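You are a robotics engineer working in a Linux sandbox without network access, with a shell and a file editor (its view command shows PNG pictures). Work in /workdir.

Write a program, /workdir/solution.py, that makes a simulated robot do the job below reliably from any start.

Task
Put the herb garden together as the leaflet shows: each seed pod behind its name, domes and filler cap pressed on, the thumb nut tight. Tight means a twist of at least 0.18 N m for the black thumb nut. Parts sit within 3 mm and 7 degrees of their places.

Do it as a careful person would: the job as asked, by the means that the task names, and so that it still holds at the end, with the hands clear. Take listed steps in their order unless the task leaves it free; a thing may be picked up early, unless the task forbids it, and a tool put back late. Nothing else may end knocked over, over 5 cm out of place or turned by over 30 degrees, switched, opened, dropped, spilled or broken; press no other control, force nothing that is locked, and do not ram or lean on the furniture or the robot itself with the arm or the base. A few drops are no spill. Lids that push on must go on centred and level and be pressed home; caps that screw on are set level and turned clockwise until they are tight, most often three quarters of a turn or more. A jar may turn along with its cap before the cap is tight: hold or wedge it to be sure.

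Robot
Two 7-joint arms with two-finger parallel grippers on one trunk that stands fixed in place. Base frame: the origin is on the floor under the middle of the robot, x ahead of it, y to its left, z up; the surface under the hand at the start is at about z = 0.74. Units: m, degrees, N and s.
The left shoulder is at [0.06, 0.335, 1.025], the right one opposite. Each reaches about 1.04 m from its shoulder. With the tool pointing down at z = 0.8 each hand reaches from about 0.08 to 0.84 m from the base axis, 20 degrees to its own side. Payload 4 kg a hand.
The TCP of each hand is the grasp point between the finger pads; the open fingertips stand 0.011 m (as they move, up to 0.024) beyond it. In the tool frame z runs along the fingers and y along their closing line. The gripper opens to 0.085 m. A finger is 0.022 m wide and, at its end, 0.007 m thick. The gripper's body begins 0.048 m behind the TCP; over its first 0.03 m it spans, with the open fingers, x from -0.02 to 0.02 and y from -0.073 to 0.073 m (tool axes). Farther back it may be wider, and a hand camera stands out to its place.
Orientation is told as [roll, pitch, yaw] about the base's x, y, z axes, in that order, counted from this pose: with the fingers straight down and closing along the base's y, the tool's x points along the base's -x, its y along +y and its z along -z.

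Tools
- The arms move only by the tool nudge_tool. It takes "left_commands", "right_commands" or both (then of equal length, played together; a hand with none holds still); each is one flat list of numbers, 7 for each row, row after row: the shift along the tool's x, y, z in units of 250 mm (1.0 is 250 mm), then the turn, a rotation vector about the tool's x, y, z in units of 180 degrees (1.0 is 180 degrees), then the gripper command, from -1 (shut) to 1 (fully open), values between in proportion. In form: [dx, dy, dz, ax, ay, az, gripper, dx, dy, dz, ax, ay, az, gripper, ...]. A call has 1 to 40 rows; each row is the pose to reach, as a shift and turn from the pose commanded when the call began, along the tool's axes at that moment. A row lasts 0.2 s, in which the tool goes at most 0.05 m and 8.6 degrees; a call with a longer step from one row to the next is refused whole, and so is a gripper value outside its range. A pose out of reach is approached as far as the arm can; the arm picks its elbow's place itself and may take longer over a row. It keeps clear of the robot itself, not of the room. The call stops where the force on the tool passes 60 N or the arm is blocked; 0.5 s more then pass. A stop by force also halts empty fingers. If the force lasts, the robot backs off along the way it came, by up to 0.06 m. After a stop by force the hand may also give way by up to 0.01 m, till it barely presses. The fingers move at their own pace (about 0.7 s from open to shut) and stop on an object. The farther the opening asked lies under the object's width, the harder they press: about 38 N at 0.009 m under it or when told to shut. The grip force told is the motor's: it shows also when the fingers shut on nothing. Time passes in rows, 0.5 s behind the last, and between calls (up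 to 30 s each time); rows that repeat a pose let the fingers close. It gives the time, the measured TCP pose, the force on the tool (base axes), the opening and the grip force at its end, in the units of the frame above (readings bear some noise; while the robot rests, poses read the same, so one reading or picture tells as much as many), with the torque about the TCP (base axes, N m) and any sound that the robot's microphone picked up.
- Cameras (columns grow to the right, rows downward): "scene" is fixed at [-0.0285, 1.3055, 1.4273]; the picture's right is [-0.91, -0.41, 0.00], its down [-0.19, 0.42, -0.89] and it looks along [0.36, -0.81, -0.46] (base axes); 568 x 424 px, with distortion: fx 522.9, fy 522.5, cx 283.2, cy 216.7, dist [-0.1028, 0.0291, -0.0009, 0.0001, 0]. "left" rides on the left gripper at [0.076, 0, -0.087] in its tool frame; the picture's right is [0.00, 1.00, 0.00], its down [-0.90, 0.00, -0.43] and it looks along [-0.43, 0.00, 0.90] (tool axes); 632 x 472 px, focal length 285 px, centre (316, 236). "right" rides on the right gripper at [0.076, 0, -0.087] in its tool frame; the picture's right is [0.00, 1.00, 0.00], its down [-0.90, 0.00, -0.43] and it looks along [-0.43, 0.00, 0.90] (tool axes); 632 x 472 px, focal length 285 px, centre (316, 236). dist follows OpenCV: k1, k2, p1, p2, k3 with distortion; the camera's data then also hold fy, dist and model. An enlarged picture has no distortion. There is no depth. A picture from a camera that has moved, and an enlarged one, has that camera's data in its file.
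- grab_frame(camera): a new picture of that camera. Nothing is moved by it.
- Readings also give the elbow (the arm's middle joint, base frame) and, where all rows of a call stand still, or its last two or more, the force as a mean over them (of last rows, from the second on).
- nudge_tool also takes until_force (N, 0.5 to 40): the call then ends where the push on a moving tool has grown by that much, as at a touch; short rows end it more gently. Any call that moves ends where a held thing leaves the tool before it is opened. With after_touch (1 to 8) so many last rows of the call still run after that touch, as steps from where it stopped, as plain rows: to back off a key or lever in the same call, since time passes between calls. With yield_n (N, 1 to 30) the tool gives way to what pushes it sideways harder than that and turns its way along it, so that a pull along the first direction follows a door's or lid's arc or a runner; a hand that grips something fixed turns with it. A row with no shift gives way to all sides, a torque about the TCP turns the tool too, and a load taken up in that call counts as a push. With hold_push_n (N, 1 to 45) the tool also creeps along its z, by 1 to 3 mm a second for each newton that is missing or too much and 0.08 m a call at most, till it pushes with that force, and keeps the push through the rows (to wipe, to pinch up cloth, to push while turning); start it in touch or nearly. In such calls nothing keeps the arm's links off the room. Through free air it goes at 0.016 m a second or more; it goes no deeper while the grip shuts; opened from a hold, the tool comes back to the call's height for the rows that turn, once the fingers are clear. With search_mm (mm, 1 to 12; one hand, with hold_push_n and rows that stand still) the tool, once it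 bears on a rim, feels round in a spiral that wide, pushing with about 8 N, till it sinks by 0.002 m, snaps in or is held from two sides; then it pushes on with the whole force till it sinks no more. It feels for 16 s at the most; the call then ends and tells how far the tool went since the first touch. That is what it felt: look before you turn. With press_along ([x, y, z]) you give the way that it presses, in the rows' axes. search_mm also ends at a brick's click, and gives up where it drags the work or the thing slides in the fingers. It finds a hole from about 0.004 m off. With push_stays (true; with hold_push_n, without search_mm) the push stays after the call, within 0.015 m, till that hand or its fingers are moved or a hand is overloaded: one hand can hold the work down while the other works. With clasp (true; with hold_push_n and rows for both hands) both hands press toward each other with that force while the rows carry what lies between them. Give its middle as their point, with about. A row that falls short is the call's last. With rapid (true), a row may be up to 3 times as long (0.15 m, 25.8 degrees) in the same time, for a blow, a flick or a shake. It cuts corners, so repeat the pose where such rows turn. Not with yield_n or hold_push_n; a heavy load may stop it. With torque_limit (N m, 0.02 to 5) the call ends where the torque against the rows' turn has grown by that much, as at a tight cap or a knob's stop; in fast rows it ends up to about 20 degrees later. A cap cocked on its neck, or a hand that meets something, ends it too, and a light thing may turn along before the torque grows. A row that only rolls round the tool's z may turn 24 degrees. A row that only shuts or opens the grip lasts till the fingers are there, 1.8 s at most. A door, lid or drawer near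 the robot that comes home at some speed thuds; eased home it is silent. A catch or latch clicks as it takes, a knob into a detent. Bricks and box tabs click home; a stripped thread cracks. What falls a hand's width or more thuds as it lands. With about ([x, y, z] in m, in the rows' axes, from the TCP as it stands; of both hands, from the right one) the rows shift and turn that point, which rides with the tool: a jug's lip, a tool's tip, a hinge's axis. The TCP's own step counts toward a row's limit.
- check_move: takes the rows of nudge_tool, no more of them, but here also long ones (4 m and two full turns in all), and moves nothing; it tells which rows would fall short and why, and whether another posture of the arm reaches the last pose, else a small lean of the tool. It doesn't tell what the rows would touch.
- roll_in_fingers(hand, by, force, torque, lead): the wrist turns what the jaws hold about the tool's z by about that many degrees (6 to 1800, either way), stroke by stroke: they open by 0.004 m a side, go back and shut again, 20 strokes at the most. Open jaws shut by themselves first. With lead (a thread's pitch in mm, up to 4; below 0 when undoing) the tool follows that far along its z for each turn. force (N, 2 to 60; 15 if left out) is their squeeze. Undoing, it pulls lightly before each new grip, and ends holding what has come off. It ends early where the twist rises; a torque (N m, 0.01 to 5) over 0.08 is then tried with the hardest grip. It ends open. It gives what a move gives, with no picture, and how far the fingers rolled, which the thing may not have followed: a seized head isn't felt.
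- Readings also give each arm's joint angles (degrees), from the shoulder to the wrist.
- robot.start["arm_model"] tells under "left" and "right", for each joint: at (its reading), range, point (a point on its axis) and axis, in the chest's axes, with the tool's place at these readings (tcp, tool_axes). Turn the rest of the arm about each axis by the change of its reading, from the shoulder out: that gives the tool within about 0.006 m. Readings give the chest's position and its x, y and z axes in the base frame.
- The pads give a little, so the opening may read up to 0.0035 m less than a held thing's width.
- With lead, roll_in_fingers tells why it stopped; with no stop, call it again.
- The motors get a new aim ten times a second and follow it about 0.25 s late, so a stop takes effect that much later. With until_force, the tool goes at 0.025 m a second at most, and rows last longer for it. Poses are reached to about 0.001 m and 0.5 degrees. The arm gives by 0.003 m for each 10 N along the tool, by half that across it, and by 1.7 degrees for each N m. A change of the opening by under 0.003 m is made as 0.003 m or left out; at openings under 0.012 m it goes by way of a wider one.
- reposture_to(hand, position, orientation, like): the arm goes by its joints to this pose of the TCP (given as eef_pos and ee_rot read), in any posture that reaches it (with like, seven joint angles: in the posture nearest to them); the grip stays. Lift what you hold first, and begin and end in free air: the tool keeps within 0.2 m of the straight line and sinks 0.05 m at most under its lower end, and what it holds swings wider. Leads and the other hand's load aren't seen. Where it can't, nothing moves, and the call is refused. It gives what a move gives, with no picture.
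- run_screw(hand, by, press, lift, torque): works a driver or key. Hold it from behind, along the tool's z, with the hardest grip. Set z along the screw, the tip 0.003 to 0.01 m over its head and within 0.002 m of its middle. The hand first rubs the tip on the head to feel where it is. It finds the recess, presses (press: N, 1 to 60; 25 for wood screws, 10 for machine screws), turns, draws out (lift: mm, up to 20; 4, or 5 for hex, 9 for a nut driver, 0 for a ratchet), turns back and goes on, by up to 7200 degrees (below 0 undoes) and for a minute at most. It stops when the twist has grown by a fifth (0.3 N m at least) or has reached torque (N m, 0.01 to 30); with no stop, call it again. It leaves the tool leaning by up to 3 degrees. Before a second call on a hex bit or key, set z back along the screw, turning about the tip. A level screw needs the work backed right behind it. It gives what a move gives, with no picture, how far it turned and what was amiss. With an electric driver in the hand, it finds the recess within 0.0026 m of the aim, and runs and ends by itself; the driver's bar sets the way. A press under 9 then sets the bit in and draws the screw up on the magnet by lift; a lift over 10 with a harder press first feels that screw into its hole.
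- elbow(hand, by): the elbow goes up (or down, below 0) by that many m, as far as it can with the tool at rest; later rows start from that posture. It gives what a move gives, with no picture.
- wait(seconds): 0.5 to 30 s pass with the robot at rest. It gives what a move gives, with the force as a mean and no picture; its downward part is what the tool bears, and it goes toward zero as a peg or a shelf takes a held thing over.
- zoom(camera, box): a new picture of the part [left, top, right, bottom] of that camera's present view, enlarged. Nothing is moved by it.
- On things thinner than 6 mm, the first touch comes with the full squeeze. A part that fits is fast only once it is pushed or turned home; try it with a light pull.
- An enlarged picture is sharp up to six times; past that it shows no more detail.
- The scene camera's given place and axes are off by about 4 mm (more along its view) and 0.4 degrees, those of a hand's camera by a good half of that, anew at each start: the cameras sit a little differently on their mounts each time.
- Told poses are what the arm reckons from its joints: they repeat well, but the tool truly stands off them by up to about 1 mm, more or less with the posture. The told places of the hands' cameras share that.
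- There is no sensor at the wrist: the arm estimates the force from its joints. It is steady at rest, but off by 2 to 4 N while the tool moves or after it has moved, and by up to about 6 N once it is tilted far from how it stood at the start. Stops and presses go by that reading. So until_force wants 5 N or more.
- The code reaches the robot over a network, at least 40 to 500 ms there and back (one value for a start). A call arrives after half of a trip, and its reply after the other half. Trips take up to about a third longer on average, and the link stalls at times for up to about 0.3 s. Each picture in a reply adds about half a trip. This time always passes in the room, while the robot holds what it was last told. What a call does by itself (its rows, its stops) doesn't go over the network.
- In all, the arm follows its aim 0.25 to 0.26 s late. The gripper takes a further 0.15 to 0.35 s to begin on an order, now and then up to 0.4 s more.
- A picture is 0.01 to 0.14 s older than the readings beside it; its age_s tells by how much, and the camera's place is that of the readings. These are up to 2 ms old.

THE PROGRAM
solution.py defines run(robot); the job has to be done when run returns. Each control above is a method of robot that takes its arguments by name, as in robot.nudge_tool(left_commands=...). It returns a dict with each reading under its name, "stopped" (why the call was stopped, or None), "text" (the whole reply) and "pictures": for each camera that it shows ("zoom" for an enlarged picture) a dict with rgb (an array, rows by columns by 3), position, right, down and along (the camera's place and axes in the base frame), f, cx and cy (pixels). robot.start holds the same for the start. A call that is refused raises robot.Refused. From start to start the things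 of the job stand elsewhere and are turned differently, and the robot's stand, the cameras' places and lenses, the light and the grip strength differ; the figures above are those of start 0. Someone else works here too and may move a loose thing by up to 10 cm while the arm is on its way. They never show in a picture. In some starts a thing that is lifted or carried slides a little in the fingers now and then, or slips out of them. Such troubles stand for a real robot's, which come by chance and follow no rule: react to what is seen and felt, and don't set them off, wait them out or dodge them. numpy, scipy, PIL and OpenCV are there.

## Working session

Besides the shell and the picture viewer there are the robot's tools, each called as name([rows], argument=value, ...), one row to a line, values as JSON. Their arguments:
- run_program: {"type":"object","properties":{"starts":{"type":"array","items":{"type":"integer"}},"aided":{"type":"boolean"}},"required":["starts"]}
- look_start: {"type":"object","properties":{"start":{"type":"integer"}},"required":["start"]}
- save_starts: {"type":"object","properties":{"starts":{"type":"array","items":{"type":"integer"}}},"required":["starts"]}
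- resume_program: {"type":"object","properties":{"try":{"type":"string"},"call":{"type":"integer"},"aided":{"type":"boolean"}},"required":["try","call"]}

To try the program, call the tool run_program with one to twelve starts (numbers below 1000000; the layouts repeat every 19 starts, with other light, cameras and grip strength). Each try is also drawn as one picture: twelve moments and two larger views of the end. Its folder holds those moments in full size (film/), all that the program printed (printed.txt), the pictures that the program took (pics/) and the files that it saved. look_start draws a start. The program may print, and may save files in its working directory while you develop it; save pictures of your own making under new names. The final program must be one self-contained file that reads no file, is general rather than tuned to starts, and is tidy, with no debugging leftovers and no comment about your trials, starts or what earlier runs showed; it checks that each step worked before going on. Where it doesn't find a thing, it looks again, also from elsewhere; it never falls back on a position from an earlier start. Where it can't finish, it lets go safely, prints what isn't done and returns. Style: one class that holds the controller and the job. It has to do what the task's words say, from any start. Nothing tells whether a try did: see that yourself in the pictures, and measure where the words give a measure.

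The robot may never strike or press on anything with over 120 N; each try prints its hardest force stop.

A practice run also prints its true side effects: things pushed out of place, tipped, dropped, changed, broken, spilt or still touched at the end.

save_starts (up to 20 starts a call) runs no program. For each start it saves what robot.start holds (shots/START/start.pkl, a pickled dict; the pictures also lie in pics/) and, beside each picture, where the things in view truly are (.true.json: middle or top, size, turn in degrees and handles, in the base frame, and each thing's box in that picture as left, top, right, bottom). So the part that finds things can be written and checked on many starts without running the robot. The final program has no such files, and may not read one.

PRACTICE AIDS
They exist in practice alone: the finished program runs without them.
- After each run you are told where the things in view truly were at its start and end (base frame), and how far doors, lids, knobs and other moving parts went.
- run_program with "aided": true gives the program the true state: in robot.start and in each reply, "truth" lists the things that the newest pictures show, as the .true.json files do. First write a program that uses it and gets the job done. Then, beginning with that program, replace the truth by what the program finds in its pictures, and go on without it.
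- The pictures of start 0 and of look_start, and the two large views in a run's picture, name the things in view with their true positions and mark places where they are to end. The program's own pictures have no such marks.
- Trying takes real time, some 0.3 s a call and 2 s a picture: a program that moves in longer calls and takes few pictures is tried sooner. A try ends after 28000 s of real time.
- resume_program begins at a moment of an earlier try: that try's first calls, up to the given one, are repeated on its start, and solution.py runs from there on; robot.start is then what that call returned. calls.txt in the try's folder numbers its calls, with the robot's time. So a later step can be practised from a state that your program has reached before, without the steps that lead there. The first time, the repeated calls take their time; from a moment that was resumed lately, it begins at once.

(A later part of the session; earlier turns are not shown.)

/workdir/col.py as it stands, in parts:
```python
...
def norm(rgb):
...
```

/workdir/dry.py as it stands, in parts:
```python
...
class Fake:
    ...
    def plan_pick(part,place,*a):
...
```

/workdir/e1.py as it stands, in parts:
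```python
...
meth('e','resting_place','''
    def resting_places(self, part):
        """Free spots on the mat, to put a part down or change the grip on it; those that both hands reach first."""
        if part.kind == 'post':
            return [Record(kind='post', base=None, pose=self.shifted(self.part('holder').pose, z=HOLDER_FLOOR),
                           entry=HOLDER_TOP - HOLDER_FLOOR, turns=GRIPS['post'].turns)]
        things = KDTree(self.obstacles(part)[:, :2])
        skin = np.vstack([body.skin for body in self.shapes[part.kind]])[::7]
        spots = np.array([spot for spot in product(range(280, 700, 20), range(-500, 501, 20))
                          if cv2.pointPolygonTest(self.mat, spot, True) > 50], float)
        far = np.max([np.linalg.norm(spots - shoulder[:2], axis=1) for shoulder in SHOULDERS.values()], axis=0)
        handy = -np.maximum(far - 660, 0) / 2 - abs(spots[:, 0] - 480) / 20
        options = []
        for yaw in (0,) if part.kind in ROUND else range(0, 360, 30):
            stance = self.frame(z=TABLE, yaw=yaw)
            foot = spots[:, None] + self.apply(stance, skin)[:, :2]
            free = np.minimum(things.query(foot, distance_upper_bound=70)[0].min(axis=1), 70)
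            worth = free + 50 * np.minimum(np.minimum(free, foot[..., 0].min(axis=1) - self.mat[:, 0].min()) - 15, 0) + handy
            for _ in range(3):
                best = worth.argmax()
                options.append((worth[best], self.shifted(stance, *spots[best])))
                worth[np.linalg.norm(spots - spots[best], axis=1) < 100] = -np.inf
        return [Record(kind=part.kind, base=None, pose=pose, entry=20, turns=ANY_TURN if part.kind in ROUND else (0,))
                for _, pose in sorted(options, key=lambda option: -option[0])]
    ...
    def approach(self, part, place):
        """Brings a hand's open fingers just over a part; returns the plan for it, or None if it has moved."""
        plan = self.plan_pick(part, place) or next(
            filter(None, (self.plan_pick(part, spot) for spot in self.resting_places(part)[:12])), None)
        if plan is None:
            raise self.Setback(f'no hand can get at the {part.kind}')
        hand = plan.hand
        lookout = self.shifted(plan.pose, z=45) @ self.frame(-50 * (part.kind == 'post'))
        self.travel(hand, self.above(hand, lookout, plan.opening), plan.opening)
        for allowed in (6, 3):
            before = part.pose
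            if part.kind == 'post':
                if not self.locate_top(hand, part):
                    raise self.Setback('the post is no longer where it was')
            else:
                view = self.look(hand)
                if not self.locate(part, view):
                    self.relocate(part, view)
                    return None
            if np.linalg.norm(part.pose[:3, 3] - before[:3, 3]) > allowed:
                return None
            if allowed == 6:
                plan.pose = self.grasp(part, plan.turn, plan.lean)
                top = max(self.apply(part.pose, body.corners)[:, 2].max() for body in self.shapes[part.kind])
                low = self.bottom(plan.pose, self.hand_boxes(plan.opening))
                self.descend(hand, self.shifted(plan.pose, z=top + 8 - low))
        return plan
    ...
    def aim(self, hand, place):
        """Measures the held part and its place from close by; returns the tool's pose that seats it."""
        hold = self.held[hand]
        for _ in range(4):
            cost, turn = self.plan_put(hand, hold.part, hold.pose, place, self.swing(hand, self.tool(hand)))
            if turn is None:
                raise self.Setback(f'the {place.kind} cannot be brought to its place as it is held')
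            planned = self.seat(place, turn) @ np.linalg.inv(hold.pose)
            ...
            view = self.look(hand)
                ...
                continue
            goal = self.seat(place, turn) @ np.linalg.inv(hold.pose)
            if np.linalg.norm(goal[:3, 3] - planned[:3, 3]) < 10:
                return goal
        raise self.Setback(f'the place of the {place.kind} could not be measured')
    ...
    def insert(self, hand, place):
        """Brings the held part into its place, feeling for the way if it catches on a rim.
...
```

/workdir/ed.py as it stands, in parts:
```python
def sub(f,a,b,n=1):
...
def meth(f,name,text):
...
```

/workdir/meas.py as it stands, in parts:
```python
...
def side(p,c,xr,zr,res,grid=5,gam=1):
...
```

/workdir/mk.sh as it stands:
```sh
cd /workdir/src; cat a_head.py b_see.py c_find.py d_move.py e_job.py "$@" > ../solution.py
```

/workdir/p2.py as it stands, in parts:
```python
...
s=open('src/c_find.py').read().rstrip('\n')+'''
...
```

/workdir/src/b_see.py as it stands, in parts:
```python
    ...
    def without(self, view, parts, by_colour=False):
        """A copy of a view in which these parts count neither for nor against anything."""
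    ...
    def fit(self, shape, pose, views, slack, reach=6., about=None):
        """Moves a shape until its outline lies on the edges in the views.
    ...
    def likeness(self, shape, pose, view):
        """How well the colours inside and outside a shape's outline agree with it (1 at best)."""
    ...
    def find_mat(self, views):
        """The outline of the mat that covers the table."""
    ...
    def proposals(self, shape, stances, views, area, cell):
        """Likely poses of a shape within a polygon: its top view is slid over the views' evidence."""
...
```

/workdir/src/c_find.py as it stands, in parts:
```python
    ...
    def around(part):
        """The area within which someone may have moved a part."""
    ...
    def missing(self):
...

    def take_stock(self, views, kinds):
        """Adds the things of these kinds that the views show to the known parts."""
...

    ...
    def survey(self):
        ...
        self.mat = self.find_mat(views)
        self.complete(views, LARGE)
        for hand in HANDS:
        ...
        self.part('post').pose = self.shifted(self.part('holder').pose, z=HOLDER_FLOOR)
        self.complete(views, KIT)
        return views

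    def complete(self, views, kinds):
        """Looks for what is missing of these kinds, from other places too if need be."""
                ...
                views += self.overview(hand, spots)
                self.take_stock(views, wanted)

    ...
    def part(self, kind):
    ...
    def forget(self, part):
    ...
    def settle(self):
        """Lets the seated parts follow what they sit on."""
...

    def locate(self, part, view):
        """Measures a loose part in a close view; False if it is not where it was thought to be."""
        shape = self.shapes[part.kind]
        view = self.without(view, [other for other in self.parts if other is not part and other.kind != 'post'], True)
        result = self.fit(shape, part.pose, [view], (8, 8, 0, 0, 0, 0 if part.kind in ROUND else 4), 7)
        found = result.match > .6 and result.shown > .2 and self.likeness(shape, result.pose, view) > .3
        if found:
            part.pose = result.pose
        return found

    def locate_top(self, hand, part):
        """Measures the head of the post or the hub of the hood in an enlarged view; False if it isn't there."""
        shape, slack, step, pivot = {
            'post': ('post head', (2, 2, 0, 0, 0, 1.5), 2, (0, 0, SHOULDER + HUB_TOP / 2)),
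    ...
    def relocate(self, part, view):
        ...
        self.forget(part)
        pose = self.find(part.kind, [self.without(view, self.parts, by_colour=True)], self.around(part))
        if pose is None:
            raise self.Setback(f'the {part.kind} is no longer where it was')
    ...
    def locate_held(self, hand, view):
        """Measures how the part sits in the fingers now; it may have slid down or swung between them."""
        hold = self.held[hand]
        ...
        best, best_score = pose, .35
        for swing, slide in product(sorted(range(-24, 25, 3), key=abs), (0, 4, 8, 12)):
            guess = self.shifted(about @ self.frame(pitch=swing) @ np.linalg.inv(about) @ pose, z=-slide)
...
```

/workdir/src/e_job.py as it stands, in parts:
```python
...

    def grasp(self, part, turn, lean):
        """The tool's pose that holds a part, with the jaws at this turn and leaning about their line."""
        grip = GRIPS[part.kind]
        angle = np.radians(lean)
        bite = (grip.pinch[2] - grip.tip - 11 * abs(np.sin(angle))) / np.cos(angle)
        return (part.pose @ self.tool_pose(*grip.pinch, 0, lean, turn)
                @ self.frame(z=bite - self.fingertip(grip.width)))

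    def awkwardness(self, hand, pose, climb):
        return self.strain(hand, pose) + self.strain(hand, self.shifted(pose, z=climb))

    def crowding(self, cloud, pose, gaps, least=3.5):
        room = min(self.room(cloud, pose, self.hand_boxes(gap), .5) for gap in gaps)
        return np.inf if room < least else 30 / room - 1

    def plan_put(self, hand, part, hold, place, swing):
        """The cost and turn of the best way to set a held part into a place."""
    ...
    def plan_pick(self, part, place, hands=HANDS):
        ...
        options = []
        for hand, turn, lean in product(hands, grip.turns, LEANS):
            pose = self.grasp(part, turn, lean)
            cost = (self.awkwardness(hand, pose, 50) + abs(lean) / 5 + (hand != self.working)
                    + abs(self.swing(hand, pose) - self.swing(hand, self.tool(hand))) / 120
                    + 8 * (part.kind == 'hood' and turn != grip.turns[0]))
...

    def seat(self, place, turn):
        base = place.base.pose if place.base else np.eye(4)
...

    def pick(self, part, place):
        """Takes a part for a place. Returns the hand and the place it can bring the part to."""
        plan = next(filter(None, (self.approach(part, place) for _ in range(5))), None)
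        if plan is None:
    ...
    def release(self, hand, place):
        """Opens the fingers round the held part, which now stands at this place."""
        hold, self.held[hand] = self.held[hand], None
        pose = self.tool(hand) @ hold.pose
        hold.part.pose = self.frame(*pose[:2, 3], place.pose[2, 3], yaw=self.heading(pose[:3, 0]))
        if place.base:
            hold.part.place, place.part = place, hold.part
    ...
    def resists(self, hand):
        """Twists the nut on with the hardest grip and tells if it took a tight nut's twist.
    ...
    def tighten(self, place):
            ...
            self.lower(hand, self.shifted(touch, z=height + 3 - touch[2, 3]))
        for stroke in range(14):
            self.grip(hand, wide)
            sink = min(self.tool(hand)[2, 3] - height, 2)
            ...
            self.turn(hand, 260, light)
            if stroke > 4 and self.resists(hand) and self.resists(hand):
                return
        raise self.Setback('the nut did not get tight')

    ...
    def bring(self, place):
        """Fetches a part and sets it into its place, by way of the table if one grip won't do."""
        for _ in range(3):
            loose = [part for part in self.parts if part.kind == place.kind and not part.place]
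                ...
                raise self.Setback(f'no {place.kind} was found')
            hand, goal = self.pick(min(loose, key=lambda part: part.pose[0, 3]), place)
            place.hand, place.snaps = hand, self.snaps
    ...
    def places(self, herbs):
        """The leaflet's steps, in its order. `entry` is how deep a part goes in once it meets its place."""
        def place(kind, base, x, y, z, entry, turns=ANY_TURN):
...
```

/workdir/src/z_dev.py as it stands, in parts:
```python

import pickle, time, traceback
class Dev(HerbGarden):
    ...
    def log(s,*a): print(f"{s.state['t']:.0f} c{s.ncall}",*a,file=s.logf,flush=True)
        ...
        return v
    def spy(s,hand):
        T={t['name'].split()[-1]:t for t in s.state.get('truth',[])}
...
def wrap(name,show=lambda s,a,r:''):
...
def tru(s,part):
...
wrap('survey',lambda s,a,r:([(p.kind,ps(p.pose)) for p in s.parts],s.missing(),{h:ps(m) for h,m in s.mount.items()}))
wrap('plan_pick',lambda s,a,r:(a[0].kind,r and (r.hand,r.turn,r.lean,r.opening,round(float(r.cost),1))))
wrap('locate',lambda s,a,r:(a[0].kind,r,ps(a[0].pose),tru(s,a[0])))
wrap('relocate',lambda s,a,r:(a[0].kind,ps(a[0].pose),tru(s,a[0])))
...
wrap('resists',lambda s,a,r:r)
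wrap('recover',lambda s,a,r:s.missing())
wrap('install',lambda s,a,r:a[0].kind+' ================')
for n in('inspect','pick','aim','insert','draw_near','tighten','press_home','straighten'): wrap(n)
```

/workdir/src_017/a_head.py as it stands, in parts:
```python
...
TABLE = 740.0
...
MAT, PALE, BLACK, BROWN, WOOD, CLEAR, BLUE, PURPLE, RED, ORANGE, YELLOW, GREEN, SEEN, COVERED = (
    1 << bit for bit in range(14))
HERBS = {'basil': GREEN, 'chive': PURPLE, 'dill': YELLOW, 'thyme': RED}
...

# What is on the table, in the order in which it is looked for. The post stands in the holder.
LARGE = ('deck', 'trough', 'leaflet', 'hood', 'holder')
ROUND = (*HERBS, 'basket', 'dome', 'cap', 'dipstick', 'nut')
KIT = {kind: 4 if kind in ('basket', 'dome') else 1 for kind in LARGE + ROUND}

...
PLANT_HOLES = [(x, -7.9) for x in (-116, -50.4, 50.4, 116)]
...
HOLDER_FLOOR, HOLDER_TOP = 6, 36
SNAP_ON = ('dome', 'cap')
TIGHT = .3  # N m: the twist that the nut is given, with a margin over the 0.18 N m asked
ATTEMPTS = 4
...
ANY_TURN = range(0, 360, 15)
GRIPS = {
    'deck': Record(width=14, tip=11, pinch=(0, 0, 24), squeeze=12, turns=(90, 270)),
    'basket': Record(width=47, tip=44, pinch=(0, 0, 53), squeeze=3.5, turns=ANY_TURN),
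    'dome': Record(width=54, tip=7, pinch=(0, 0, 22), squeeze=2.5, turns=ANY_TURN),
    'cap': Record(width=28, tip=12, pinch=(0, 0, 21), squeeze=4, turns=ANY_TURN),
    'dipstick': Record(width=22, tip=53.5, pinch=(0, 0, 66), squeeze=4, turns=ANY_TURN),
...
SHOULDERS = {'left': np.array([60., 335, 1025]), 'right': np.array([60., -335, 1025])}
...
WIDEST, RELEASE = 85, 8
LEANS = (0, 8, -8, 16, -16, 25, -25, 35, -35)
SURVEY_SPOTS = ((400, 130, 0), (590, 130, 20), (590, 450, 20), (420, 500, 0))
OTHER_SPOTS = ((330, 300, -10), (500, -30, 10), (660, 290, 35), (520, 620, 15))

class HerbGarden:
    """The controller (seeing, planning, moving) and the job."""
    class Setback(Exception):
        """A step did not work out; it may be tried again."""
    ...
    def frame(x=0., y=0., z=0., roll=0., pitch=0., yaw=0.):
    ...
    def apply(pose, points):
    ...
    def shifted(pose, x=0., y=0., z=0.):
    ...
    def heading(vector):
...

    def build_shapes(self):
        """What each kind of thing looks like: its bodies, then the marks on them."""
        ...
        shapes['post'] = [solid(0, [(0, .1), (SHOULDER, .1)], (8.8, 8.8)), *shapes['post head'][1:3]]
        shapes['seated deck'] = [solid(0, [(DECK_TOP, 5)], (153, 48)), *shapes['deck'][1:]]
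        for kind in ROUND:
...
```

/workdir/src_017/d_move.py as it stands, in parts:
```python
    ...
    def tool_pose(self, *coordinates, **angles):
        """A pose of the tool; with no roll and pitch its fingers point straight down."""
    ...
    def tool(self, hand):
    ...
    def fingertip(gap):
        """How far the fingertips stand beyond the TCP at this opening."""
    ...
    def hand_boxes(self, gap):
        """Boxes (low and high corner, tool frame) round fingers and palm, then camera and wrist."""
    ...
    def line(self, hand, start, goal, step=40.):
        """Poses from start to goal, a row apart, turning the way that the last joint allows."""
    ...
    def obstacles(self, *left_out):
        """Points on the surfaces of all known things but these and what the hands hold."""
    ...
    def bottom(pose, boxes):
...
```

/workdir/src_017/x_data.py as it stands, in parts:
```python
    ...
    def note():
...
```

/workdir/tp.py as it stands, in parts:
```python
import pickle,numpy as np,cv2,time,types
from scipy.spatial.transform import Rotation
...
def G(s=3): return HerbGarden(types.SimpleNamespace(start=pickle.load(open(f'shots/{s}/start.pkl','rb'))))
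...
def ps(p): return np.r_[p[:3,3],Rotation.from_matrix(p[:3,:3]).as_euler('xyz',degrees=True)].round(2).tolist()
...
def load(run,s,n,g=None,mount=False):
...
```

```bash
cd /workdir && cp -r src src_018 && cat > e2.py <<'E'
from ed import *
# held parts: only long ones swing
sub('c','''"""Measures how the part sits in the fingers now; it may have slid down or swung between them."""''','''"""Measures how the part sits in the fingers now: it may have slid down, and a long one may have swung."""''')
sub('c',"product(sorted(range(-24, 25, 3), key=abs), (0, 4, 8, 12))","product((0,) if kind in ROUND else sorted(range(-24, 25, 3), key=abs), (0, 4, 8, 12))")
# nut
sub('a',"TIGHT = .3 ","TIGHT = .25 ")
sub('a',"N m: the twist that the nut is given, with a margin over the 0.18 N m asked","N m: the twist that the nut has to take, with a margin over the 0.18 N m asked")
sub('e',"        for stroke in range(14):\n","        resisted = 0\n        for stroke in range(16):\n")
sub('e',"""            if stroke > 4 and self.resists(hand) and self.resists(hand):
                return
""","""            resisted = resisted + 1 if stroke > 4 and self.resists(hand) else 0
            if resisted == 2:
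                return
""")
# fallen parts
sub('a',"# What is on the table, in the order in which it is looked for. The post stands in the holder.","# What is on the table, in the order in which it is looked for. The post stands in the holder.")
sub('a',"for kind in LARGE + ROUND}","for kind in (*LARGE, 'post', *ROUND)}")
sub('a',"LEANS = (0, 8, -8, 16, -16, 25, -25, 35, -35)\n","""LEANS = (0, 8, -8, 16, -16, 25, -25, 35, -35)
SIDE_LEANS = (38, 45, 55, 72, 90, 108, 122)  # for a part that lies on its side, counted from its axis
""")
sub('a',"""        shapes['seated deck'] =""","""        shapes['fallen post'] = [Record(**{**vars(body), 'colours': PALE | BLACK}) for body in shapes['post']]
        shapes['seated deck'] =""")
sub('a',"""    def build_shapes(self):""",'''    def skin(self, kind):
        return np.vstack([body.skin for body in self.shapes[kind]])

    def lying(self, kind):
        """The pose of a part that has rolled onto its side: its middle over the origin, its top toward x."""
        skin = self.skin(kind)
        poses = [self.frame(pitch=tilt) @ self.frame(*-skin.mean(axis=0)) for tilt in range(76, 105)]
        return min((self.shifted(pose, z=-self.apply(pose, skin)[:, 2].min()) for pose in poses),
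                   key=lambda pose: self.apply(pose, skin)[:, 2].mean())

    @staticmethod
    def upright(pose):
        return pose[2, 2] > .8

    def build_shapes(self):''')
meth('c','find','''
    def stances(self, kind, area, upset):
        """Groups of poses in which a thing may rest, each with its area. After an upset it may have fallen."""
        turns = range(0, 360, 5) if kind in LARGE else (0,)
        groups = [] if kind == 'post' else [[self.frame(yaw=turn) for turn in turns]]
        floors = [(TABLE, area)]
        if upset and kind not in LARGE:
            groups.append([self.frame(yaw=turn) @ self.lying(kind) for turn in range(0, 360, 10)])
            if self.steps[0].part:
                top = self.apply(self.steps[0].part.pose, self.shapes['deck'][0].corners)
                floors.append((top[:, 2].max(), cv2.convexHull(np.float32(top[:, :2]))[:, 0]))
        return [([self.shifted(pose, z=level) for pose in group], area) for group in groups for level, area in floors]

    def find(self, kind, views, area, upset=False):
        """The pose of the most likely thing of a kind within a polygon, or None."""
        shape, large = self.shapes['fallen post' if kind == 'post' else kind], kind in LARGE
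        best, best_score = None, .3
        for stances, area in self.stances(kind, area, upset):
            slack, reach = (((10, 10, 3, 0, 0, 5), 14) if large else
                            ((4, 4, 0, 0, 0, 0), 6) if self.upright(stances[0]) else ((8, 8, 0, 0, 0, 8), 8))
            for pose in self.proposals(shape, stances, views, area, 7 if large else 4):
                fits = [(self.fit(shape, pose, [view], slack, reach), view) for view in views]
                weights = [result.shown ** 2 for result, _ in fits]
                scores = [result.shown and self.likeness(shape, result.pose, view) for result, view in fits]
                score = np.dot(weights, scores) / (sum(weights) + .05)
                self.note(kind, pose, score) #DEV
                if score > best_score:
                    best, best_score = (pose, views, np.multiply(slack, (1, 1, 0, 1, 1, 1)), reach), score
        return best and self.fit(shape, *best).pose
''')
meth('c','take_stock','''
    def take_stock(self, views, kinds, upset):
        """Adds the things of these kinds that the views show to the known parts."""
        views = [self.without(view, self.parts, by_colour=True) for view in views]
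        for kind in kinds:
            pose = self.find(kind, views, self.mat, upset)
            if pose is None and kind == 'post' and 'holder' not in self.missing():
                pose = self.shifted(self.part('holder').pose, z=HOLDER_FLOOR)
            if pose is not None:
                self.parts.append(Record(kind=kind, pose=pose, place=None))
                views = [self.without(view, self.parts[-1:], by_colour=True) for view in views]
''')
sub('c',"self.complete(views, LARGE)","self.complete(views, (*LARGE, 'post'))")
sub('c',"def complete(self, views, kinds):","def complete(self, views, kinds, upset=False):")
sub('c',"self.take_stock(views, wanted)","self.take_stock(views, wanted, upset)")
sub('e',"        self.complete(views, KIT)\n","        self.complete(views, KIT, upset=True)\n")
meth('c','locate','''
    def locate(self, part, view):
        """Measures a loose part in a close view; False if it is not where it was thought to be."""
        shape = self.shapes['fallen post' if part.kind == 'post' else part.kind]
        view = self.without(view, [other for other in self.parts if other is not part and other.kind != 'post'], True)
        turn = 4 if part.kind in LARGE else 0 if self.upright(part.pose) else 8
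        result = self.fit(shape, part.pose, [view], (8, 8, 0, 0, 0, turn), 7)
        found = result.match > .6 and result.shown > .2 and self.likeness(shape, result.pose, view) > .3
        self.scores = np.round([result.match, result.shown, self.likeness(shape, result.pose, view)], 2).tolist() #DEV
        if found:
            part.pose = result.pose
        return found
''')
sub('c',"""        pose = self.find(part.kind, [self.without(view, self.parts, by_colour=True)], self.around(part))
""","""        view = self.without(view, self.parts, by_colour=True)
        pose = self.find(part.kind, [view], self.around(part), upset=not self.upright(part.pose))
""")
meth('e','grasp','''
    def grasp(self, part, turn, lean):
        """The tool's pose that holds a part, with the jaws at this turn and leaning about their line."""
        grip = GRIPS[part.kind]
        tip = self.fingertip(grip.width)
        if self.upright(part.pose):
            angle = np.radians(lean)
            bite = (grip.pinch[2] - grip.tip - 11 * abs(np.sin(angle))) / np.cos(angle)
            return part.pose @ self.tool_pose(*grip.pinch, 0, lean, turn) @ self.frame(z=bite - tip)
        pose = part.pose @ self.tool_pose(0, 0, max(grip.pinch[2] - 8, 13), 0, lean, turn) @ self.frame(z=5 - tip)
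        floor = self.apply(part.pose, self.skin(part.kind))[:, 2].min()
        return self.shifted(pose, z=max(0, floor + 2 - self.bottom(pose, self.hand_boxes(grip.width)[:1])))
''')
sub('e',"""        room = min(self.room(cloud, pose, self.hand_boxes(gap), .5) for gap in gaps)
        return np.inf if room < least else 30 / room - 1
""","""        room = min(self.room(cloud, pose, self.hand_boxes(gap), .5) for gap in gaps)
        room = min(room, self.bottom(pose, self.hand_boxes(0)[10:]) - TABLE - 10)
        return np.inf if room < least else 30 / room - 1
""")
sub('e',"""        for hand, turn, lean in product(hands, grip.turns, LEANS):
            pose = self.grasp(part, turn, lean)
            cost = (self.awkwardness(hand, pose, 50) + abs(lean) / 5 + (hand != self.working)
""","""        if self.upright(part.pose):
            ways, ideal = list(product(grip.turns, LEANS)), 0
        else:
            ways = [(turn, lean * sign) for turn, sign in ((0, -1), (180, 1)) for lean in SIDE_LEANS]
            ideal = 45 if self.upright(place.pose) else 90
        for hand, (turn, lean) in product(hands, ways):
            pose = self.grasp(part, turn, lean)
            cost = (self.awkwardness(hand, pose, 50) + abs(abs(lean) - ideal) / 5 + (hand != self.working)
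""")
meth('e','resting_places','''
    def free_spots(self, part, stances):
        """Places on the mat where a part has room in one of these stances; those that both hands reach first."""
        things, skin = KDTree(self.obstacles(part)[:, :2]), self.skin(part.kind)[::7]
        spots = np.array([spot for spot in product(range(280, 700, 20), range(-500, 501, 20))
                          if cv2.pointPolygonTest(self.mat, spot, True) > 50], float)
        far = np.max([np.linalg.norm(spots - shoulder[:2], axis=1) for shoulder in SHOULDERS.values()], axis=0)
        handy = -np.maximum(far - 660, 0) / 2 - abs(spots[:, 0] - 480) / 20
        options = []
        for stance in stances:
            foot = spots[:, None] + self.apply(stance, skin)[:, :2]
            free = np.minimum(things.query(foot, distance_upper_bound=70)[0].min(axis=1), 70)
            inside = foot[..., 0].min(axis=1) - self.mat[:, 0].min()
            worth = free + handy + 50 * np.minimum(np.minimum(free, inside) - 15, 0)
            for _ in range(3):
                best = worth.argmax()
                options.append((worth[best], self.shifted(stance, *spots[best], TABLE)))
                worth[np.linalg.norm(spots - spots[best], axis=1) < 100] = -np.inf
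        return [Record(kind=part.kind, base=None, pose=pose, entry=20,
                       turns=ANY_TURN if part.kind in ROUND and self.upright(pose) else (0,))
                for _, pose in sorted(options, key=lambda option: -option[0])]

    def resting_places(self, part):
        """Where to put a part down or change the grip on it: upright if that can be done, else on its side."""
        if part.kind in LARGE:
            return self.free_spots(part, [self.frame(yaw=yaw) for yaw in range(0, 360, 30)])[:18]
        if part.kind == 'post':
            standing = [Record(kind='post', base=None, pose=self.shifted(self.part('holder').pose, z=HOLDER_FLOOR),
                               entry=HOLDER_TOP - HOLDER_FLOOR, turns=GRIPS['post'].turns)]
        else:
            standing = self.free_spots(part, [self.frame()])
        return standing + self.free_spots(part, [self.frame(yaw=yaw) @ self.lying(part.kind) for yaw in (70, 290)])
''')
sub('e',"""        plan = self.plan_pick(part, place) or next(
            filter(None, (self.plan_pick(part, spot) for spot in self.resting_places(part)[:12])), None)
""","""        standing = self.upright(part.pose)
        plan = (standing or part.kind == 'post') and self.plan_pick(part, place) or next(
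            filter(None, (self.plan_pick(part, spot) for spot in self.resting_places(part))), None)
""")
sub('e',"""        lookout = self.shifted(plan.pose, z=45) @ self.frame(-50 * (part.kind == 'post'))
""","""        by_head = standing and part.kind == 'post'
        lookout = self.shifted(plan.pose, z=45) @ self.frame(-50 * by_head)
""")
sub('e',"""            if part.kind == 'post':
                if not self.locate_top""","""            if by_head:
                if not self.locate_top""")
sub('e',"""            goal = self.seat(place, turn) @ np.linalg.inv(hold.pose)
            if np.linalg.norm(goal[:3, 3] - planned[:3, 3]) < 10:
""","""            hold.seat = self.seat(place, turn)
            goal = hold.seat @ np.linalg.inv(hold.pose)
            if np.linalg.norm(goal[:3, 3] - planned[:3, 3]) < 10:
""")
sub('e',"""        pose = self.tool(hand) @ hold.pose
        hold.part.pose = self.frame(*pose[:2, 3], place.pose[2, 3], yaw=self.heading(pose[:3, 0]))
""","""        hold.part.pose = self.shifted(hold.seat, *(self.tool(hand) @ hold.pose - hold.seat)[:2, 3])
""")
sub('e','''by way of the table if one grip won't do."""
        for _ in range(3):''','''by way of the table if one grip won't do."""
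        for _ in range(5):''')
sub('e',"min(loose, key=lambda part: part.pose[0, 3])","min(loose, key=lambda part: (self.upright(part.pose), part.pose[0, 3]))")
sub('z',"    def spy(s,hand):","""    def note(s,kind,pose,score):
        if score>.3 and s.tag=='recover': s.notes=getattr(s,'notes',[])+[f"{kind}{'' if s.upright(pose) else '~'}{pose[:3,3].round().astype(int).tolist()}:{score:.2f}"]
    def spy(s,hand):""")
sub('z',"wrap('locate',lambda s,a,r:(a[0].kind,r,","wrap('locate',lambda s,a,r:(a[0].kind,bool(r),s.scores,")
sub('z',"wrap('recover',lambda s,a,r:s.missing())","wrap('recover',lambda s,a,r:(s.missing(),[(p.kind,ps(p.pose),tru(s,p)) for p in s.parts if not p.place and(not s.upright(p.pose) or p.pose[2,3]>750)]))")
E
python e2.py && cat >> tp.py <<'E'
HerbGarden.note=lambda s,k,p,sc:sc>.3 and getattr(s,'verbose',0) and print('   ',k,ps(p),round(sc,2))
HerbGarden.log=HerbGarden.spy=lambda *a:None
E
grep -n "view" runs/018_start51/log.txt | sed -n '48,62p' | tr '\n' ' '; cat > t32.py <<'E'
from tp import *
g=G(51%19); V=[load(18,51,n,g,True) for n in range(49,57)]
for k in ROUND+('post',): print(k,ps(g.lying(k)))
g.parts=[Record(kind=q,pose=p,place=pl) for q,p,pl in V[0].d['parts'] if pl or q=='trough']; g.steps=[Record(part=g.part('deck'))]
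g.mat=g.find_mat(V); g.verbose=1; t=time.time()
g.take_stock(V,g.missing(),True); print(time.time()-t,g.missing())
for p in g.parts:
    if not p.place: print(p.kind,ps(p.pose))
E
python t32.py
```

```text
241:252 c147 view 47 right aim 254:278 c154 view 48 right aim 265:290 c162 view 49 right recover 267:292 c164 view 50 right recover 269:295 c166 view 51 right recover 271:297 c168 view 52 right recover 274:301 c171 view 53 left recover 276:303 c173 view 54 left recover 278:306 c175 view 55 left recover 280:309 c177 view 56 left recover 283:318 c179 view 57 left recover 285:322 c181 view 58 left recover 287:325 c183 view 59 left recover 289:328 c185 view 60 left recover 292:333 c188 view 61 right recover basil [-34.09, 0.0, 14.95, -0.0, 90.0, 0.0]
chive [-34.09, 0.0, 14.95, -0.0, 90.0, 0.0]
dill [-34.09, 0.0, 14.95, -0.0, 90.0, 0.0]
thyme [-34.09, 0.0, 14.95, -0.0, 90.0, 0.0]
basket [-36.65, 0.0, 15.87, 0.0, 80.0, 0.0]
dome [-21.45, 0.0, 27.12, -0.0, 90.0, 0.0]
cap [-13.23, 0.0, 13.66, -0.0, 90.0, 0.0]
dipstick [-44.83, 0.0, 7.37, 0.0, 86.0, 0.0]
nut [-10.15, 0.0, 15.15, -0.0, 90.0, 0.0]
post [-98.05, 0.03, 8.9, -0.0, 90.0, 0.0]
    leaflet [816.0, 268.0, 740.0, 0.0, 0.0, -100.0] 0.79
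    leaflet [830.0, 324.0, 740.0, 0.0, 0.0, -100.0] 0.36
    hood [544.01, 486.01, 740.0, 0.0, 0.0, -170.0] 0.94
    holder [671.0, 242.0, 740.0, 0.0, 0.0, -95.0] 0.73
    holder [601.0, 242.0, 740.0, 0.0, 0.0, 95.0] 0.53
    post [339.13, -266.85, 748.9, 90.0, 90.0, 0.0] 0.31
    post [339.07, -418.95, 748.9, -90.0, 90.0, 0.0] 0.31
    post [339.07, -470.95, 748.9, -90.0, 90.0, 0.0] 0.32
    dill [409.05, -196.87, 754.95, 90.0, 90.0, 0.0] 0.84
    dill [427.16, -205.04, 754.95, 140.0, 90.0, 0.0] 0.41
    thyme [629.05, -310.95, 740.0, 0.0, 0.0, 0.0] 0.88
    dome [576.88, -407.12, 740.0, 0.0, 0.0, 0.0] 0.89
    dome [444.88, -415.12, 740.0, 0.0, 0.0, 0.0] 0.89
    dome [716.88, -371.12, 740.0, 0.0, 0.0, 0.0] 0.88
    dome [472.88, -327.12, 740.0, 0.0, 0.0, 0.0] 0.89
    dome [455.61, -400.54, 767.12, 120.0, 90.0, 0.0] 0.65
    dome [432.72, -422.45, 767.12, -20.0, 90.0, 0.0] 0.71
    dome [459.46, -421.84, 767.12, -150.0, 90.0, 0.0] 0.75
    dome [709.55, -346.96, 767.12, 70.0, 90.0, 0.0] 0.73
    dome [589.32, -416.91, 767.12, -140.0, 90.0, 0.0] 0.58
    dome [576.88, -407.12, 740.0, 0.0, 0.0, 0.0] 0.89
    dome [716.88, -371.12, 740.0, 0.0, 0.0, 0.0] 0.88
    dome [472.88, -327.12, 740.0, 0.0, 0.0, 0.0] 0.89
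    dome [709.55, -346.96, 767.12, 70.0, 90.0, 0.0] 0.73
    dome [589.32, -416.91, 767.12, -140.0, 90.0, 0.0] 0.58
    dome [700.72, -366.45, 767.12, -20.0, 90.0, 0.0] 0.73
    dome [460.72, -311.78, 767.12, 20.0, 90.0, 0.0] 0.7
    dome [729.04, -355.78, 767.12, 160.0, 90.0, 0.0] 0.69
    dome [576.88, -407.12, 740.0, 0.0, 0.0, 0.0] 0.89
    dome [716.88, -371.12, 740.0, 0.0, 0.0, 0.0] 0.88
    dome [709.55, -346.96, 767.12, 70.0, 90.0, 0.0] 0.73
    dome [589.32, -416.91, 767.12, -140.0, 90.0, 0.0] 0.58
    dome [700.72, -366.45, 767.12, -20.0, 90.0, 0.0] 0.73
    dome [729.04, -355.78, 767.12, 160.0, 90.0, 0.0] 0.69
    dome [569.55, -423.28, 767.12, -70.0, 90.0, 0.0] 0.65
    dome [716.88, -371.12, 740.0, 0.0, 0.0, 0.0] 0.88
    dome [709.55, -346.96, 767.12, 70.0, 90.0, 0.0] 0.73
    dome [700.72, -366.45, 767.12, -20.0, 90.0, 0.0] 0.73
    dome [729.04, -355.78, 767.12, 160.0, 90.0, 0.0] 0.69
    dome [731.46, -377.84, 767.12, -150.0, 90.0, 0.0] 0.71
    dome [713.16, -384.24, 767.12, -80.0, 90.0, 0.0] 0.83
    cap [482.34, 250.34, 740.0, 0.0, 0.0, 0.0] 0.89
    cap [492.47, 258.84, 753.66, 140.0, 90.0, 0.0] 0.86
    cap [469.32, 252.64, 753.66, 10.0, 90.0, 0.0] 0.82
    cap [495.37, 248.05, 753.66, -170.0, 90.0, 0.0] 0.87
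    cap [484.64, 237.32, 753.66, -100.0, 90.0, 0.0] 0.9
    cap [473.84, 240.21, 753.66, -50.0, 90.0, 0.0] 0.85
    dipstick [777.03, -86.97, 740.0, 0.0, 0.0, 0.0] 0.86
    nut [512.85, 320.85, 740.0, 0.0, 0.0, 0.0] 0.9
    nut [518.38, 324.32, 755.15, 160.0, 90.0, 0.0] 0.87
    nut [502.85, 322.61, 755.15, 10.0, 90.0, 0.0] 0.85
    nut [517.64, 315.77, 755.15, -150.0, 90.0, 0.0] 0.85
    nut [505.07, 314.32, 755.15, -40.0, 90.0, 0.0] 0.87
    nut [507.77, 329.64, 755.15, 60.0, 90.0, 0.0] 0.89
17.874945878982544 []
trough [540.1, 10.83, 740.0, -0.0, 0.0, -84.49]
leaflet [819.4, 273.19, 740.0, 0.0, 0.0, -101.67]
hood [542.07, 482.61, 740.0, 0.0, 0.0, -171.88]
holder [669.48, 245.51, 740.0, 0.0, 0.0, -90.05]
post [331.94, -466.92, 748.9, -90.12, 90.0, 0.0]
dill [410.11, -196.78, 754.95, 95.08, 90.0, 0.0]
thyme [630.67, -309.28, 740.0, -0.0, -0.0, -0.0]
dome [443.14, -413.84, 740.0, 0.0, 0.0, -0.0]
dome [474.79, -324.95, 740.0, 0.0, -0.0, 0.0]
dome [578.94, -405.08, 740.0, 0.0, -0.0, 0.0]
dome [719.8, -371.04, 740.0, 0.0, -0.0, 0.0]
cap [484.04, 237.67, 753.66, -102.2, 90.0, 0.0]
dipstick [779.03, -85.59, 740.0, -0.0, -0.0, 0.0]
nut [510.8, 322.12, 740.0, -0.0, 0.0, -0.0]<sys>:0: UserWarning: Gimbal lock detected. Setting third angle to zero since it is not possible to uniquely determine all angles.
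<string>:496: UserWarning: Gimbal lock detected. Setting third angle to zero since it is not possible to uniquely determine all angles.
```

```bash
cd /workdir && cat > t33.py <<'E'
from tp import *
import warnings; warnings.simplefilter('ignore')
g=G(51%19); V=[load(18,51,n,g,True) for n in range(49,57)]
g.parts=[Record(kind=q,pose=p,place=pl) for q,p,pl in V[0].d['parts'] if pl or q=='trough']; g.steps=[Record(part=g.part('deck'))]
g.mat=g.find_mat(V)
def note(k,p,sc):
    if sc>.3 and k not in LARGE:
        sh=g.shapes['fallen post' if k=='post' else k]; r=g.fit(sh,p,V,(4,4,0,0,0,0) if g.upright(p) else (8,8,0,0,0,8),8)
        print(k,'' if g.upright(p) else '~',p[:2,3].round(),'%.2f m%.2f s%.2f'%(sc,r.match,r.sharp),end=' | ')
g.note=note
g.take_stock(V,g.missing(),True)
E
python t33.py
```

```text
post ~ [ 339. -267.] 0.31 m0.45 s0.23 | post ~ [ 339. -419.] 0.31 m0.50 s0.22 | post ~ [ 339. -471.] 0.32 m0.49 s0.26 | dill ~ [ 409. -197.] 0.84 m0.97 s0.64 | dill ~ [ 427. -205.] 0.41 m0.76 s0.48 | thyme  [ 629. -311.] 0.88 m0.89 s0.61 | dome  [ 577. -407.] 0.89 m0.93 s0.63 | dome  [ 445. -415.] 0.89 m0.98 s0.67 | dome  [ 717. -371.] 0.88 m0.89 s0.61 | dome  [ 473. -327.] 0.89 m0.89 s0.60 | dome ~ [ 456. -401.] 0.65 m0.46 s0.24 | dome ~ [ 433. -422.] 0.71 m0.53 s0.28 | dome ~ [ 459. -422.] 0.75 m0.53 s0.29 | dome ~ [ 710. -347.] 0.73 m0.56 s0.36 | dome ~ [ 589. -417.] 0.58 m0.37 s0.22 | dome  [ 577. -407.] 0.89 m0.93 s0.63 | dome  [ 717. -371.] 0.88 m0.89 s0.61 | dome  [ 473. -327.] 0.89 m0.89 s0.60 | dome ~ [ 710. -347.] 0.73 m0.56 s0.36 | dome ~ [ 589. -417.] 0.58 m0.37 s0.22 | dome ~ [ 701. -366.] 0.73 m0.43 s0.24 | dome ~ [ 461. -312.] 0.70 m0.43 s0.22 | dome ~ [ 729. -356.] 0.69 m0.43 s0.22 | dome  [ 577. -407.] 0.89 m0.93 s0.63 | dome  [ 717. -371.] 0.88 m0.89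 s0.61 | dome ~ [ 710. -347.] 0.73 m0.56 s0.36 | dome ~ [ 589. -417.] 0.58 m0.37 s0.22 | dome ~ [ 701. -366.] 0.73 m0.43 s0.24 | dome ~ [ 729. -356.] 0.69 m0.43 s0.22 | dome ~ [ 570. -423.] 0.65 m0.41 s0.24 | dome  [ 717. -371.] 0.88 m0.89 s0.61 | dome ~ [ 710. -347.] 0.73 m0.56 s0.36 | dome ~ [ 701. -366.] 0.73 m0.43 s0.24 | dome ~ [ 729. -356.] 0.69 m0.43 s0.22 | dome ~ [ 731. -378.] 0.71 m0.54 s0.31 | dome ~ [ 713. -384.] 0.83 m0.47 s0.25 | cap  [482. 250.] 0.89 m0.99 s0.67 | cap ~ [492. 259.] 0.86 m0.70 s0.42 | cap ~ [469. 253.] 0.82 m0.67 s0.45 | cap ~ [495. 248.] 0.87 m0.67 s0.47 | cap ~ [485. 237.] 0.90 m0.81 s0.51 | cap ~ [474. 240.] 0.85 m0.70 s0.38 | dipstick  [777. -87.] 0.86 m0.92 s0.59 | nut  [513. 321.] 0.90 m1.00 s0.66 | nut ~ [518. 324.] 0.87 m0.67 s0.36 | nut ~ [503. 323.] 0.85 m0.58 s0.32 | nut ~ [518. 316.] 0.85 m0.61 s0.31 | nut ~ [505. 314.] 0.87 m0.66 s0.38 | nut ~ [508. 330.] 0.89 m0.64 s0.38 | 
```

```bash
cd /workdir && python - <<'E'
from ed import *
sub('c',"""                self.note(kind, pose, score) #DEV
                if score > best_score:
                    best, best_score = (pose, views, np.multiply(slack, (1, 1, 0, 1, 1, 1)), reach), score
        return best and self.fit(shape, *best).pose
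""","""                if score > best_score:
                    result = self.fit(shape, pose, views, np.multiply(slack, (1, 1, 0, 1, 1, 1)), reach)
                    score *= result.match if upset and not large else 1
                    if score > best_score:
                        best, best_score = result.pose, score
        return best
""")
sub('z',"""    def note(s,kind,pose,score):
        if score>.3 and s.tag=='recover': s.notes=getattr(s,'notes',[])+[f"{kind}{'' if s.upright(pose) else '~'}{pose[:3,3].round().astype(int).tolist()}:{score:.2f}"]
""","")
sub('z',"import pickle, time, traceback","import pickle, time, traceback, warnings; warnings.simplefilter('ignore')")
E
sed -i 's/^import pickle,numpy/import warnings; warnings.simplefilter("ignore")\nimport pickle,numpy/' tp.py
python t32.py | tail -15
cat > dry2.py <<'E'
from tp import *
import sys
# plans for lying parts: legs needed
for s in map(int,sys.argv[1:]):
    g=G(s%19); g.mount,g.parts,g.mat=pickle.load(open(f'v/survey{s}.pkl','rb')); g.state=dict(g.state); g.steps=g.places(HERBS)
    deck=g.part('deck'); pl=g.steps[0]; pl.base=g.part('trough'); pl.part=deck; deck.place=pl; g.settle()
    rng=np.random.default_rng(s); out=[]; t=time.time()
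    for kind in('basket','dill','dome','cap','dipstick','post','basket','chive'):
        part=[p for p in g.parts if p.kind==kind][rng.integers(KIT[kind])]; P0=part.pose
        place=[p for p in g.steps if p.kind==kind][0]; place.base=g.part(place.on)
        cloud=KDTree(g.obstacles(part)[:,:2])
        for _ in range(200):
            part.pose=g.frame(*(P0[:2,3]+rng.normal(0,60 if kind=='post' else 35,2)),TABLE,yaw=rng.uniform(0,360))@g.lying(kind)
            if cloud.query(g.apply(part.pose,g.skin(kind))[:,:2])[0].min()>2: break
        o=kind[:4]+':'
        for leg in range(4):
            st=g.upright(part.pose)
            plan=(st or kind=='post') and g.plan_pick(part,place) or next(filter(None,(g.plan_pick(part,sp) for sp in g.resting_places(part))),None)
            if not plan: o+='NONE'; break
            o+=f"{plan.hand[0]}{plan.lean}{'!' if plan.place is place else '^' if g.upright(plan.place.pose) else '_'}({plan.cost:.0f})"
            if plan.place is place or g.upright(plan.place.pose): break
            part.pose=plan.place.pose
        out.append(o); part.pose=P0
    print(s,f'{time.time()-t:.0f}s',*out,flush=True)
E
(timeout 550 python dry2.py 0 2 4 6 7 9 & timeout 550 python dry2.py 10 13 14 16 20 35; wait)
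```

```text
18.67261528968811 []
trough [540.1, 10.83, 740.0, -0.0, 0.0, -84.49]
leaflet [819.4, 273.19, 740.0, 0.0, 0.0, -101.67]
hood [542.07, 482.61, 740.0, 0.0, 0.0, -171.88]
holder [669.48, 245.51, 740.0, 0.0, 0.0, -90.05]
post [669.48, 245.51, 746.0, 0.0, 0.0, -90.05]
dill [410.11, -196.78, 754.95, 95.08, 90.0, 0.0]
thyme [630.67, -309.28, 740.0, -0.0, -0.0, -0.0]
dome [443.14, -413.84, 740.0, 0.0, 0.0, -0.0]
dome [578.94, -405.08, 740.0, 0.0, -0.0, 0.0]
dome [474.79, -324.95, 740.0, 0.0, -0.0, 0.0]
dome [719.8, -371.04, 740.0, 0.0, -0.0, 0.0]
cap [481.19, 250.34, 740.0, 0.0, -0.0, -0.0]
dipstick [779.03, -85.59, 740.0, -0.0, -0.0, 0.0]
nut [510.8, 322.12, 740.0, -0.0, 0.0, -0.0]
10 6s bask:r90_(4)r55^(8) dill:r-45^(3) dome:r55^(16) cap:NONE dips:l90_(5)l-55^(8) post:l-45!(4) bask:l-45^(4) chiv:l-45^(5)
0 7s bask:r45^(8) dill:NONE dome:NONE cap:l90_(4)r55^(13) dips:l-45^(1) post:l-72!(10) bask:r45^(6) chiv:l90_(3)l-55^(14)
13 4s bask:r-45^(7) dill:r-45^(4) dome:r90_(3)l-38^(4) cap:l55^(6) dips:NONE post:l-72!(14) bask:r-45^(4) chiv:l-45^(2)
2 4s bask:NONE dill:NONE dome:r45^(7) cap:r55^(16) dips:r-45^(11) post:r-45!(7) bask:r-55^(14) chiv:r55^(10)
4 4s bask:NONE dill:r-90_(12)l-45^(2) dome:r55^(10) cap:l-38^(7) dips:l72^(20) post:l-72!(14) bask:r45^(5) chiv:l72^(13)
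6 4s bask:r72^(14) dill:NONE dome:r90_(6)l55^(6) cap:l55^(6) dips:l45^(3) post:l-90!(13) bask:r72^(18) chiv:r55^(7)
14 10s bask:l108_(14)l-45^(10) dill:r108_(11)l55^(13) dome:r45^(9) cap:l90_(3)l-38^(8) dips:l45^(4) post:NONE bask:r55^(14) chiv:NONE
7 4s bask:r90_(7)l-45^(1) dill:l-55^(10) dome:r55^(16) cap:r55^(14) dips:l-90_(1)l-45^(1) post:l90!(16) bask:r-45^(5) chiv:r55^(12)
16 4s bask:l-55^(10) dill:r108_(10)l-55^(7) dome:r55^(12) cap:l-38^(6) dips:l45^(4) post:l90!(14) bask:r72^(16) chiv:l122_(18)l-55^(7)
20 5s bask:l45^(1) dill:r108_(12)l-45^(2) dome:r90_(5)l-38^(5) cap:l55^(12) dips:r-45^(5) post:l-45!(5) bask:l-45^(2) chiv:NONE
9 9s bask:r-55^(11) dill:l-45^(6) dome:r45^(14) cap:l-90_(8)l55^(10) dips:NONE post:r-55!(8) bask:r90_(8)l45^(3) chiv:NONE
35 12s bask:r72^(22) dill:r90_(11)l-55^(6) dome:l-38^(8) cap:l90_(3)l90_(2)l90_(2)l90_(2) dips:l45^(4) post:NONE bask:NONE chiv:l-45^(3)
```

```bash
cd /workdir && cat > e3.py <<'E'
from ed import *
sub('a',"SIDE_LEANS = (38, 45, 55, 72, 90, 108, 122)  # for a part that lies on its side, counted from its axis\n",
"""# For a part on its side, counted from its axis: to stand it up, and to lay it down elsewhere.
RAISING_LEANS, LAYING_LEANS = (45, 38, 53, 62), (90, 72, 108, 55, 122)
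""")
sub('e',"""        if self.upright(part.pose):
            ways, ideal = list(product(grip.turns, LEANS)), 0
        else:
            ways = [(turn, lean * sign) for turn, sign in ((0, -1), (180, 1)) for lean in SIDE_LEANS]
            ideal = 45 if self.upright(place.pose) else 90
""","""        leans, ways = LEANS, product(grip.turns, LEANS)
        if not self.upright(part.pose):
            leans = RAISING_LEANS if self.upright(place.pose) else LAYING_LEANS
            ways = [way for lean in leans for way in ((0, -lean), (180, lean))]
""")
sub('e',"abs(abs(lean) - ideal) / 5","abs(abs(lean) - leans[0]) / 5")
sub('e',"""        standing = self.upright(part.pose)
        plan = (standing or part.kind == 'post') and self.plan_pick(part, place) or next(
            filter(None, (self.plan_pick(part, spot) for spot in self.resting_places(part))), None)
        if plan is None:
            raise self.Setback(f'no hand can get at the {part.kind}')
        hand = plan.hand
        by_head = standing and part.kind == 'post'
""","""        plan = self.plan(part, place)
        if plan is None:
            self.make_room(part)
            return None
        hand, by_head = plan.hand, part.kind == 'post' and self.upright(part.pose)
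""")
sub('e',"""    def seat(self, place, turn):""",'''    def plan(self, part, place):
        """The plan to take a part to its place or, if one grip won't do, to a resting place; or None."""
        direct = (self.upright(part.pose) or part.kind == 'post') and self.plan_pick(part, place)
        return direct or next(filter(None, (self.plan_pick(part, spot) for spot in self.resting_places(part))), None)

    def seat(self, place, turn):''')
sub('e',"""    def pick(self, part, place):""",'''    def make_room(self, part):
        """Moves aside a small loose part that stands in the way of the fingers."""
        tree = KDTree(self.apply(part.pose, self.skin(part.kind)))
        near = [(tree.query(self.apply(other.pose, self.skin(other.kind)))[0].min(), other) for other in self.parts
                if other.kind in ROUND and not other.place and other is not part]
        for distance, other in sorted(near, key=lambda option: option[0]):
            spot = self.resting_places(other)[0]
            if distance < 60 and self.plan(other, spot):
                hand, spot = self.pick(other, spot)
                self.insert(hand, spot)
                self.release(hand, spot)
                return
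        raise self.Setback(f'no hand can get at the {part.kind}')

    def pick(self, part, place):''')
sub('e',"for _ in range(5))), None)","for _ in range(7))), None)")
sub('z',"for n in('inspect',","for n in('make_room','let_go','inspect',")
sub('z',"r and (r.hand,r.turn,r.lean,r.opening,round(float(r.cost),1))","r and (r.hand,r.turn,r.lean,r.opening,round(float(r.cost),1),'' if r.place.base else ps(r.place.pose))")
E
python e3.py; cat > src/x_drop.py <<'E'
KINDS=('deck','basket','basil','dome','cap','dipstick','post','hood','nut')
class Drop(Dev):
    dropped=()
    def places(s,h):
        P=Dev.places(s,h); col=list(h).index('basil')
        return [p for p in P if p.kind in KINDS and (p.kind not in('basket','dome') or p.pose[0,3]==PLANT_HOLES[col][0])]
    def nudge(s,hand,rows,**o):
        hold=s.held[hand]
        if hold and hold.part.kind not in s.dropped and len(rows)>7 and not o:
            k=hold.part.kind; s.dropped+=(k,); n=int(np.random.default_rng(int(s.state['t']*100)).integers(1,5))
            if k in('deck','hood'): n=1
            s.log('DROP',k,n); s.held[hand]=None; w=GRIPS[k].width
            Dev.nudge(s,hand,[(a,b,c if i<n else w+10) for i,(a,b,c) in enumerate(rows[:n+4])])
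            s.held[hand]=hold; s.grip(hand,w-5)
            s.held[hand]=None; s.forget(hold.part); raise s.Setback('drop test')
        return Dev.nudge(s,hand,rows,**o)
    def persist(s,task,remedy):
        try: return Dev.persist(s,task,remedy)
        except s.Setback as e: print('SKIP',e); s.log('SKIP',e)
    def let_go(s):
        Dev.let_go(s)
def run(robot):
    g=Drop(robot)
    try: g.run()
    except Exception:
        g.log(traceback.format_exc()); print(traceback.format_exc()[-150:])
E
sh mk.sh z_dev.py x_drop.py; timeout 500 python dry.py 20
```

```text
The herb garden is put together.
20 63s sim488 calls257 drag[-130.  -50.] deck:l(4) bask:l(0) bask:r(2) bask:r(1) bask:r8(3) basi:r(1) chiv:r(1) dill:r(0) thym:l(2) dome:l8(8) dome:r(7) dome:r(6) dome:r8(7) cap:l-25(13) dips:l-8(6) post:l(1) hood:l(4) nut:l(2) 0
```

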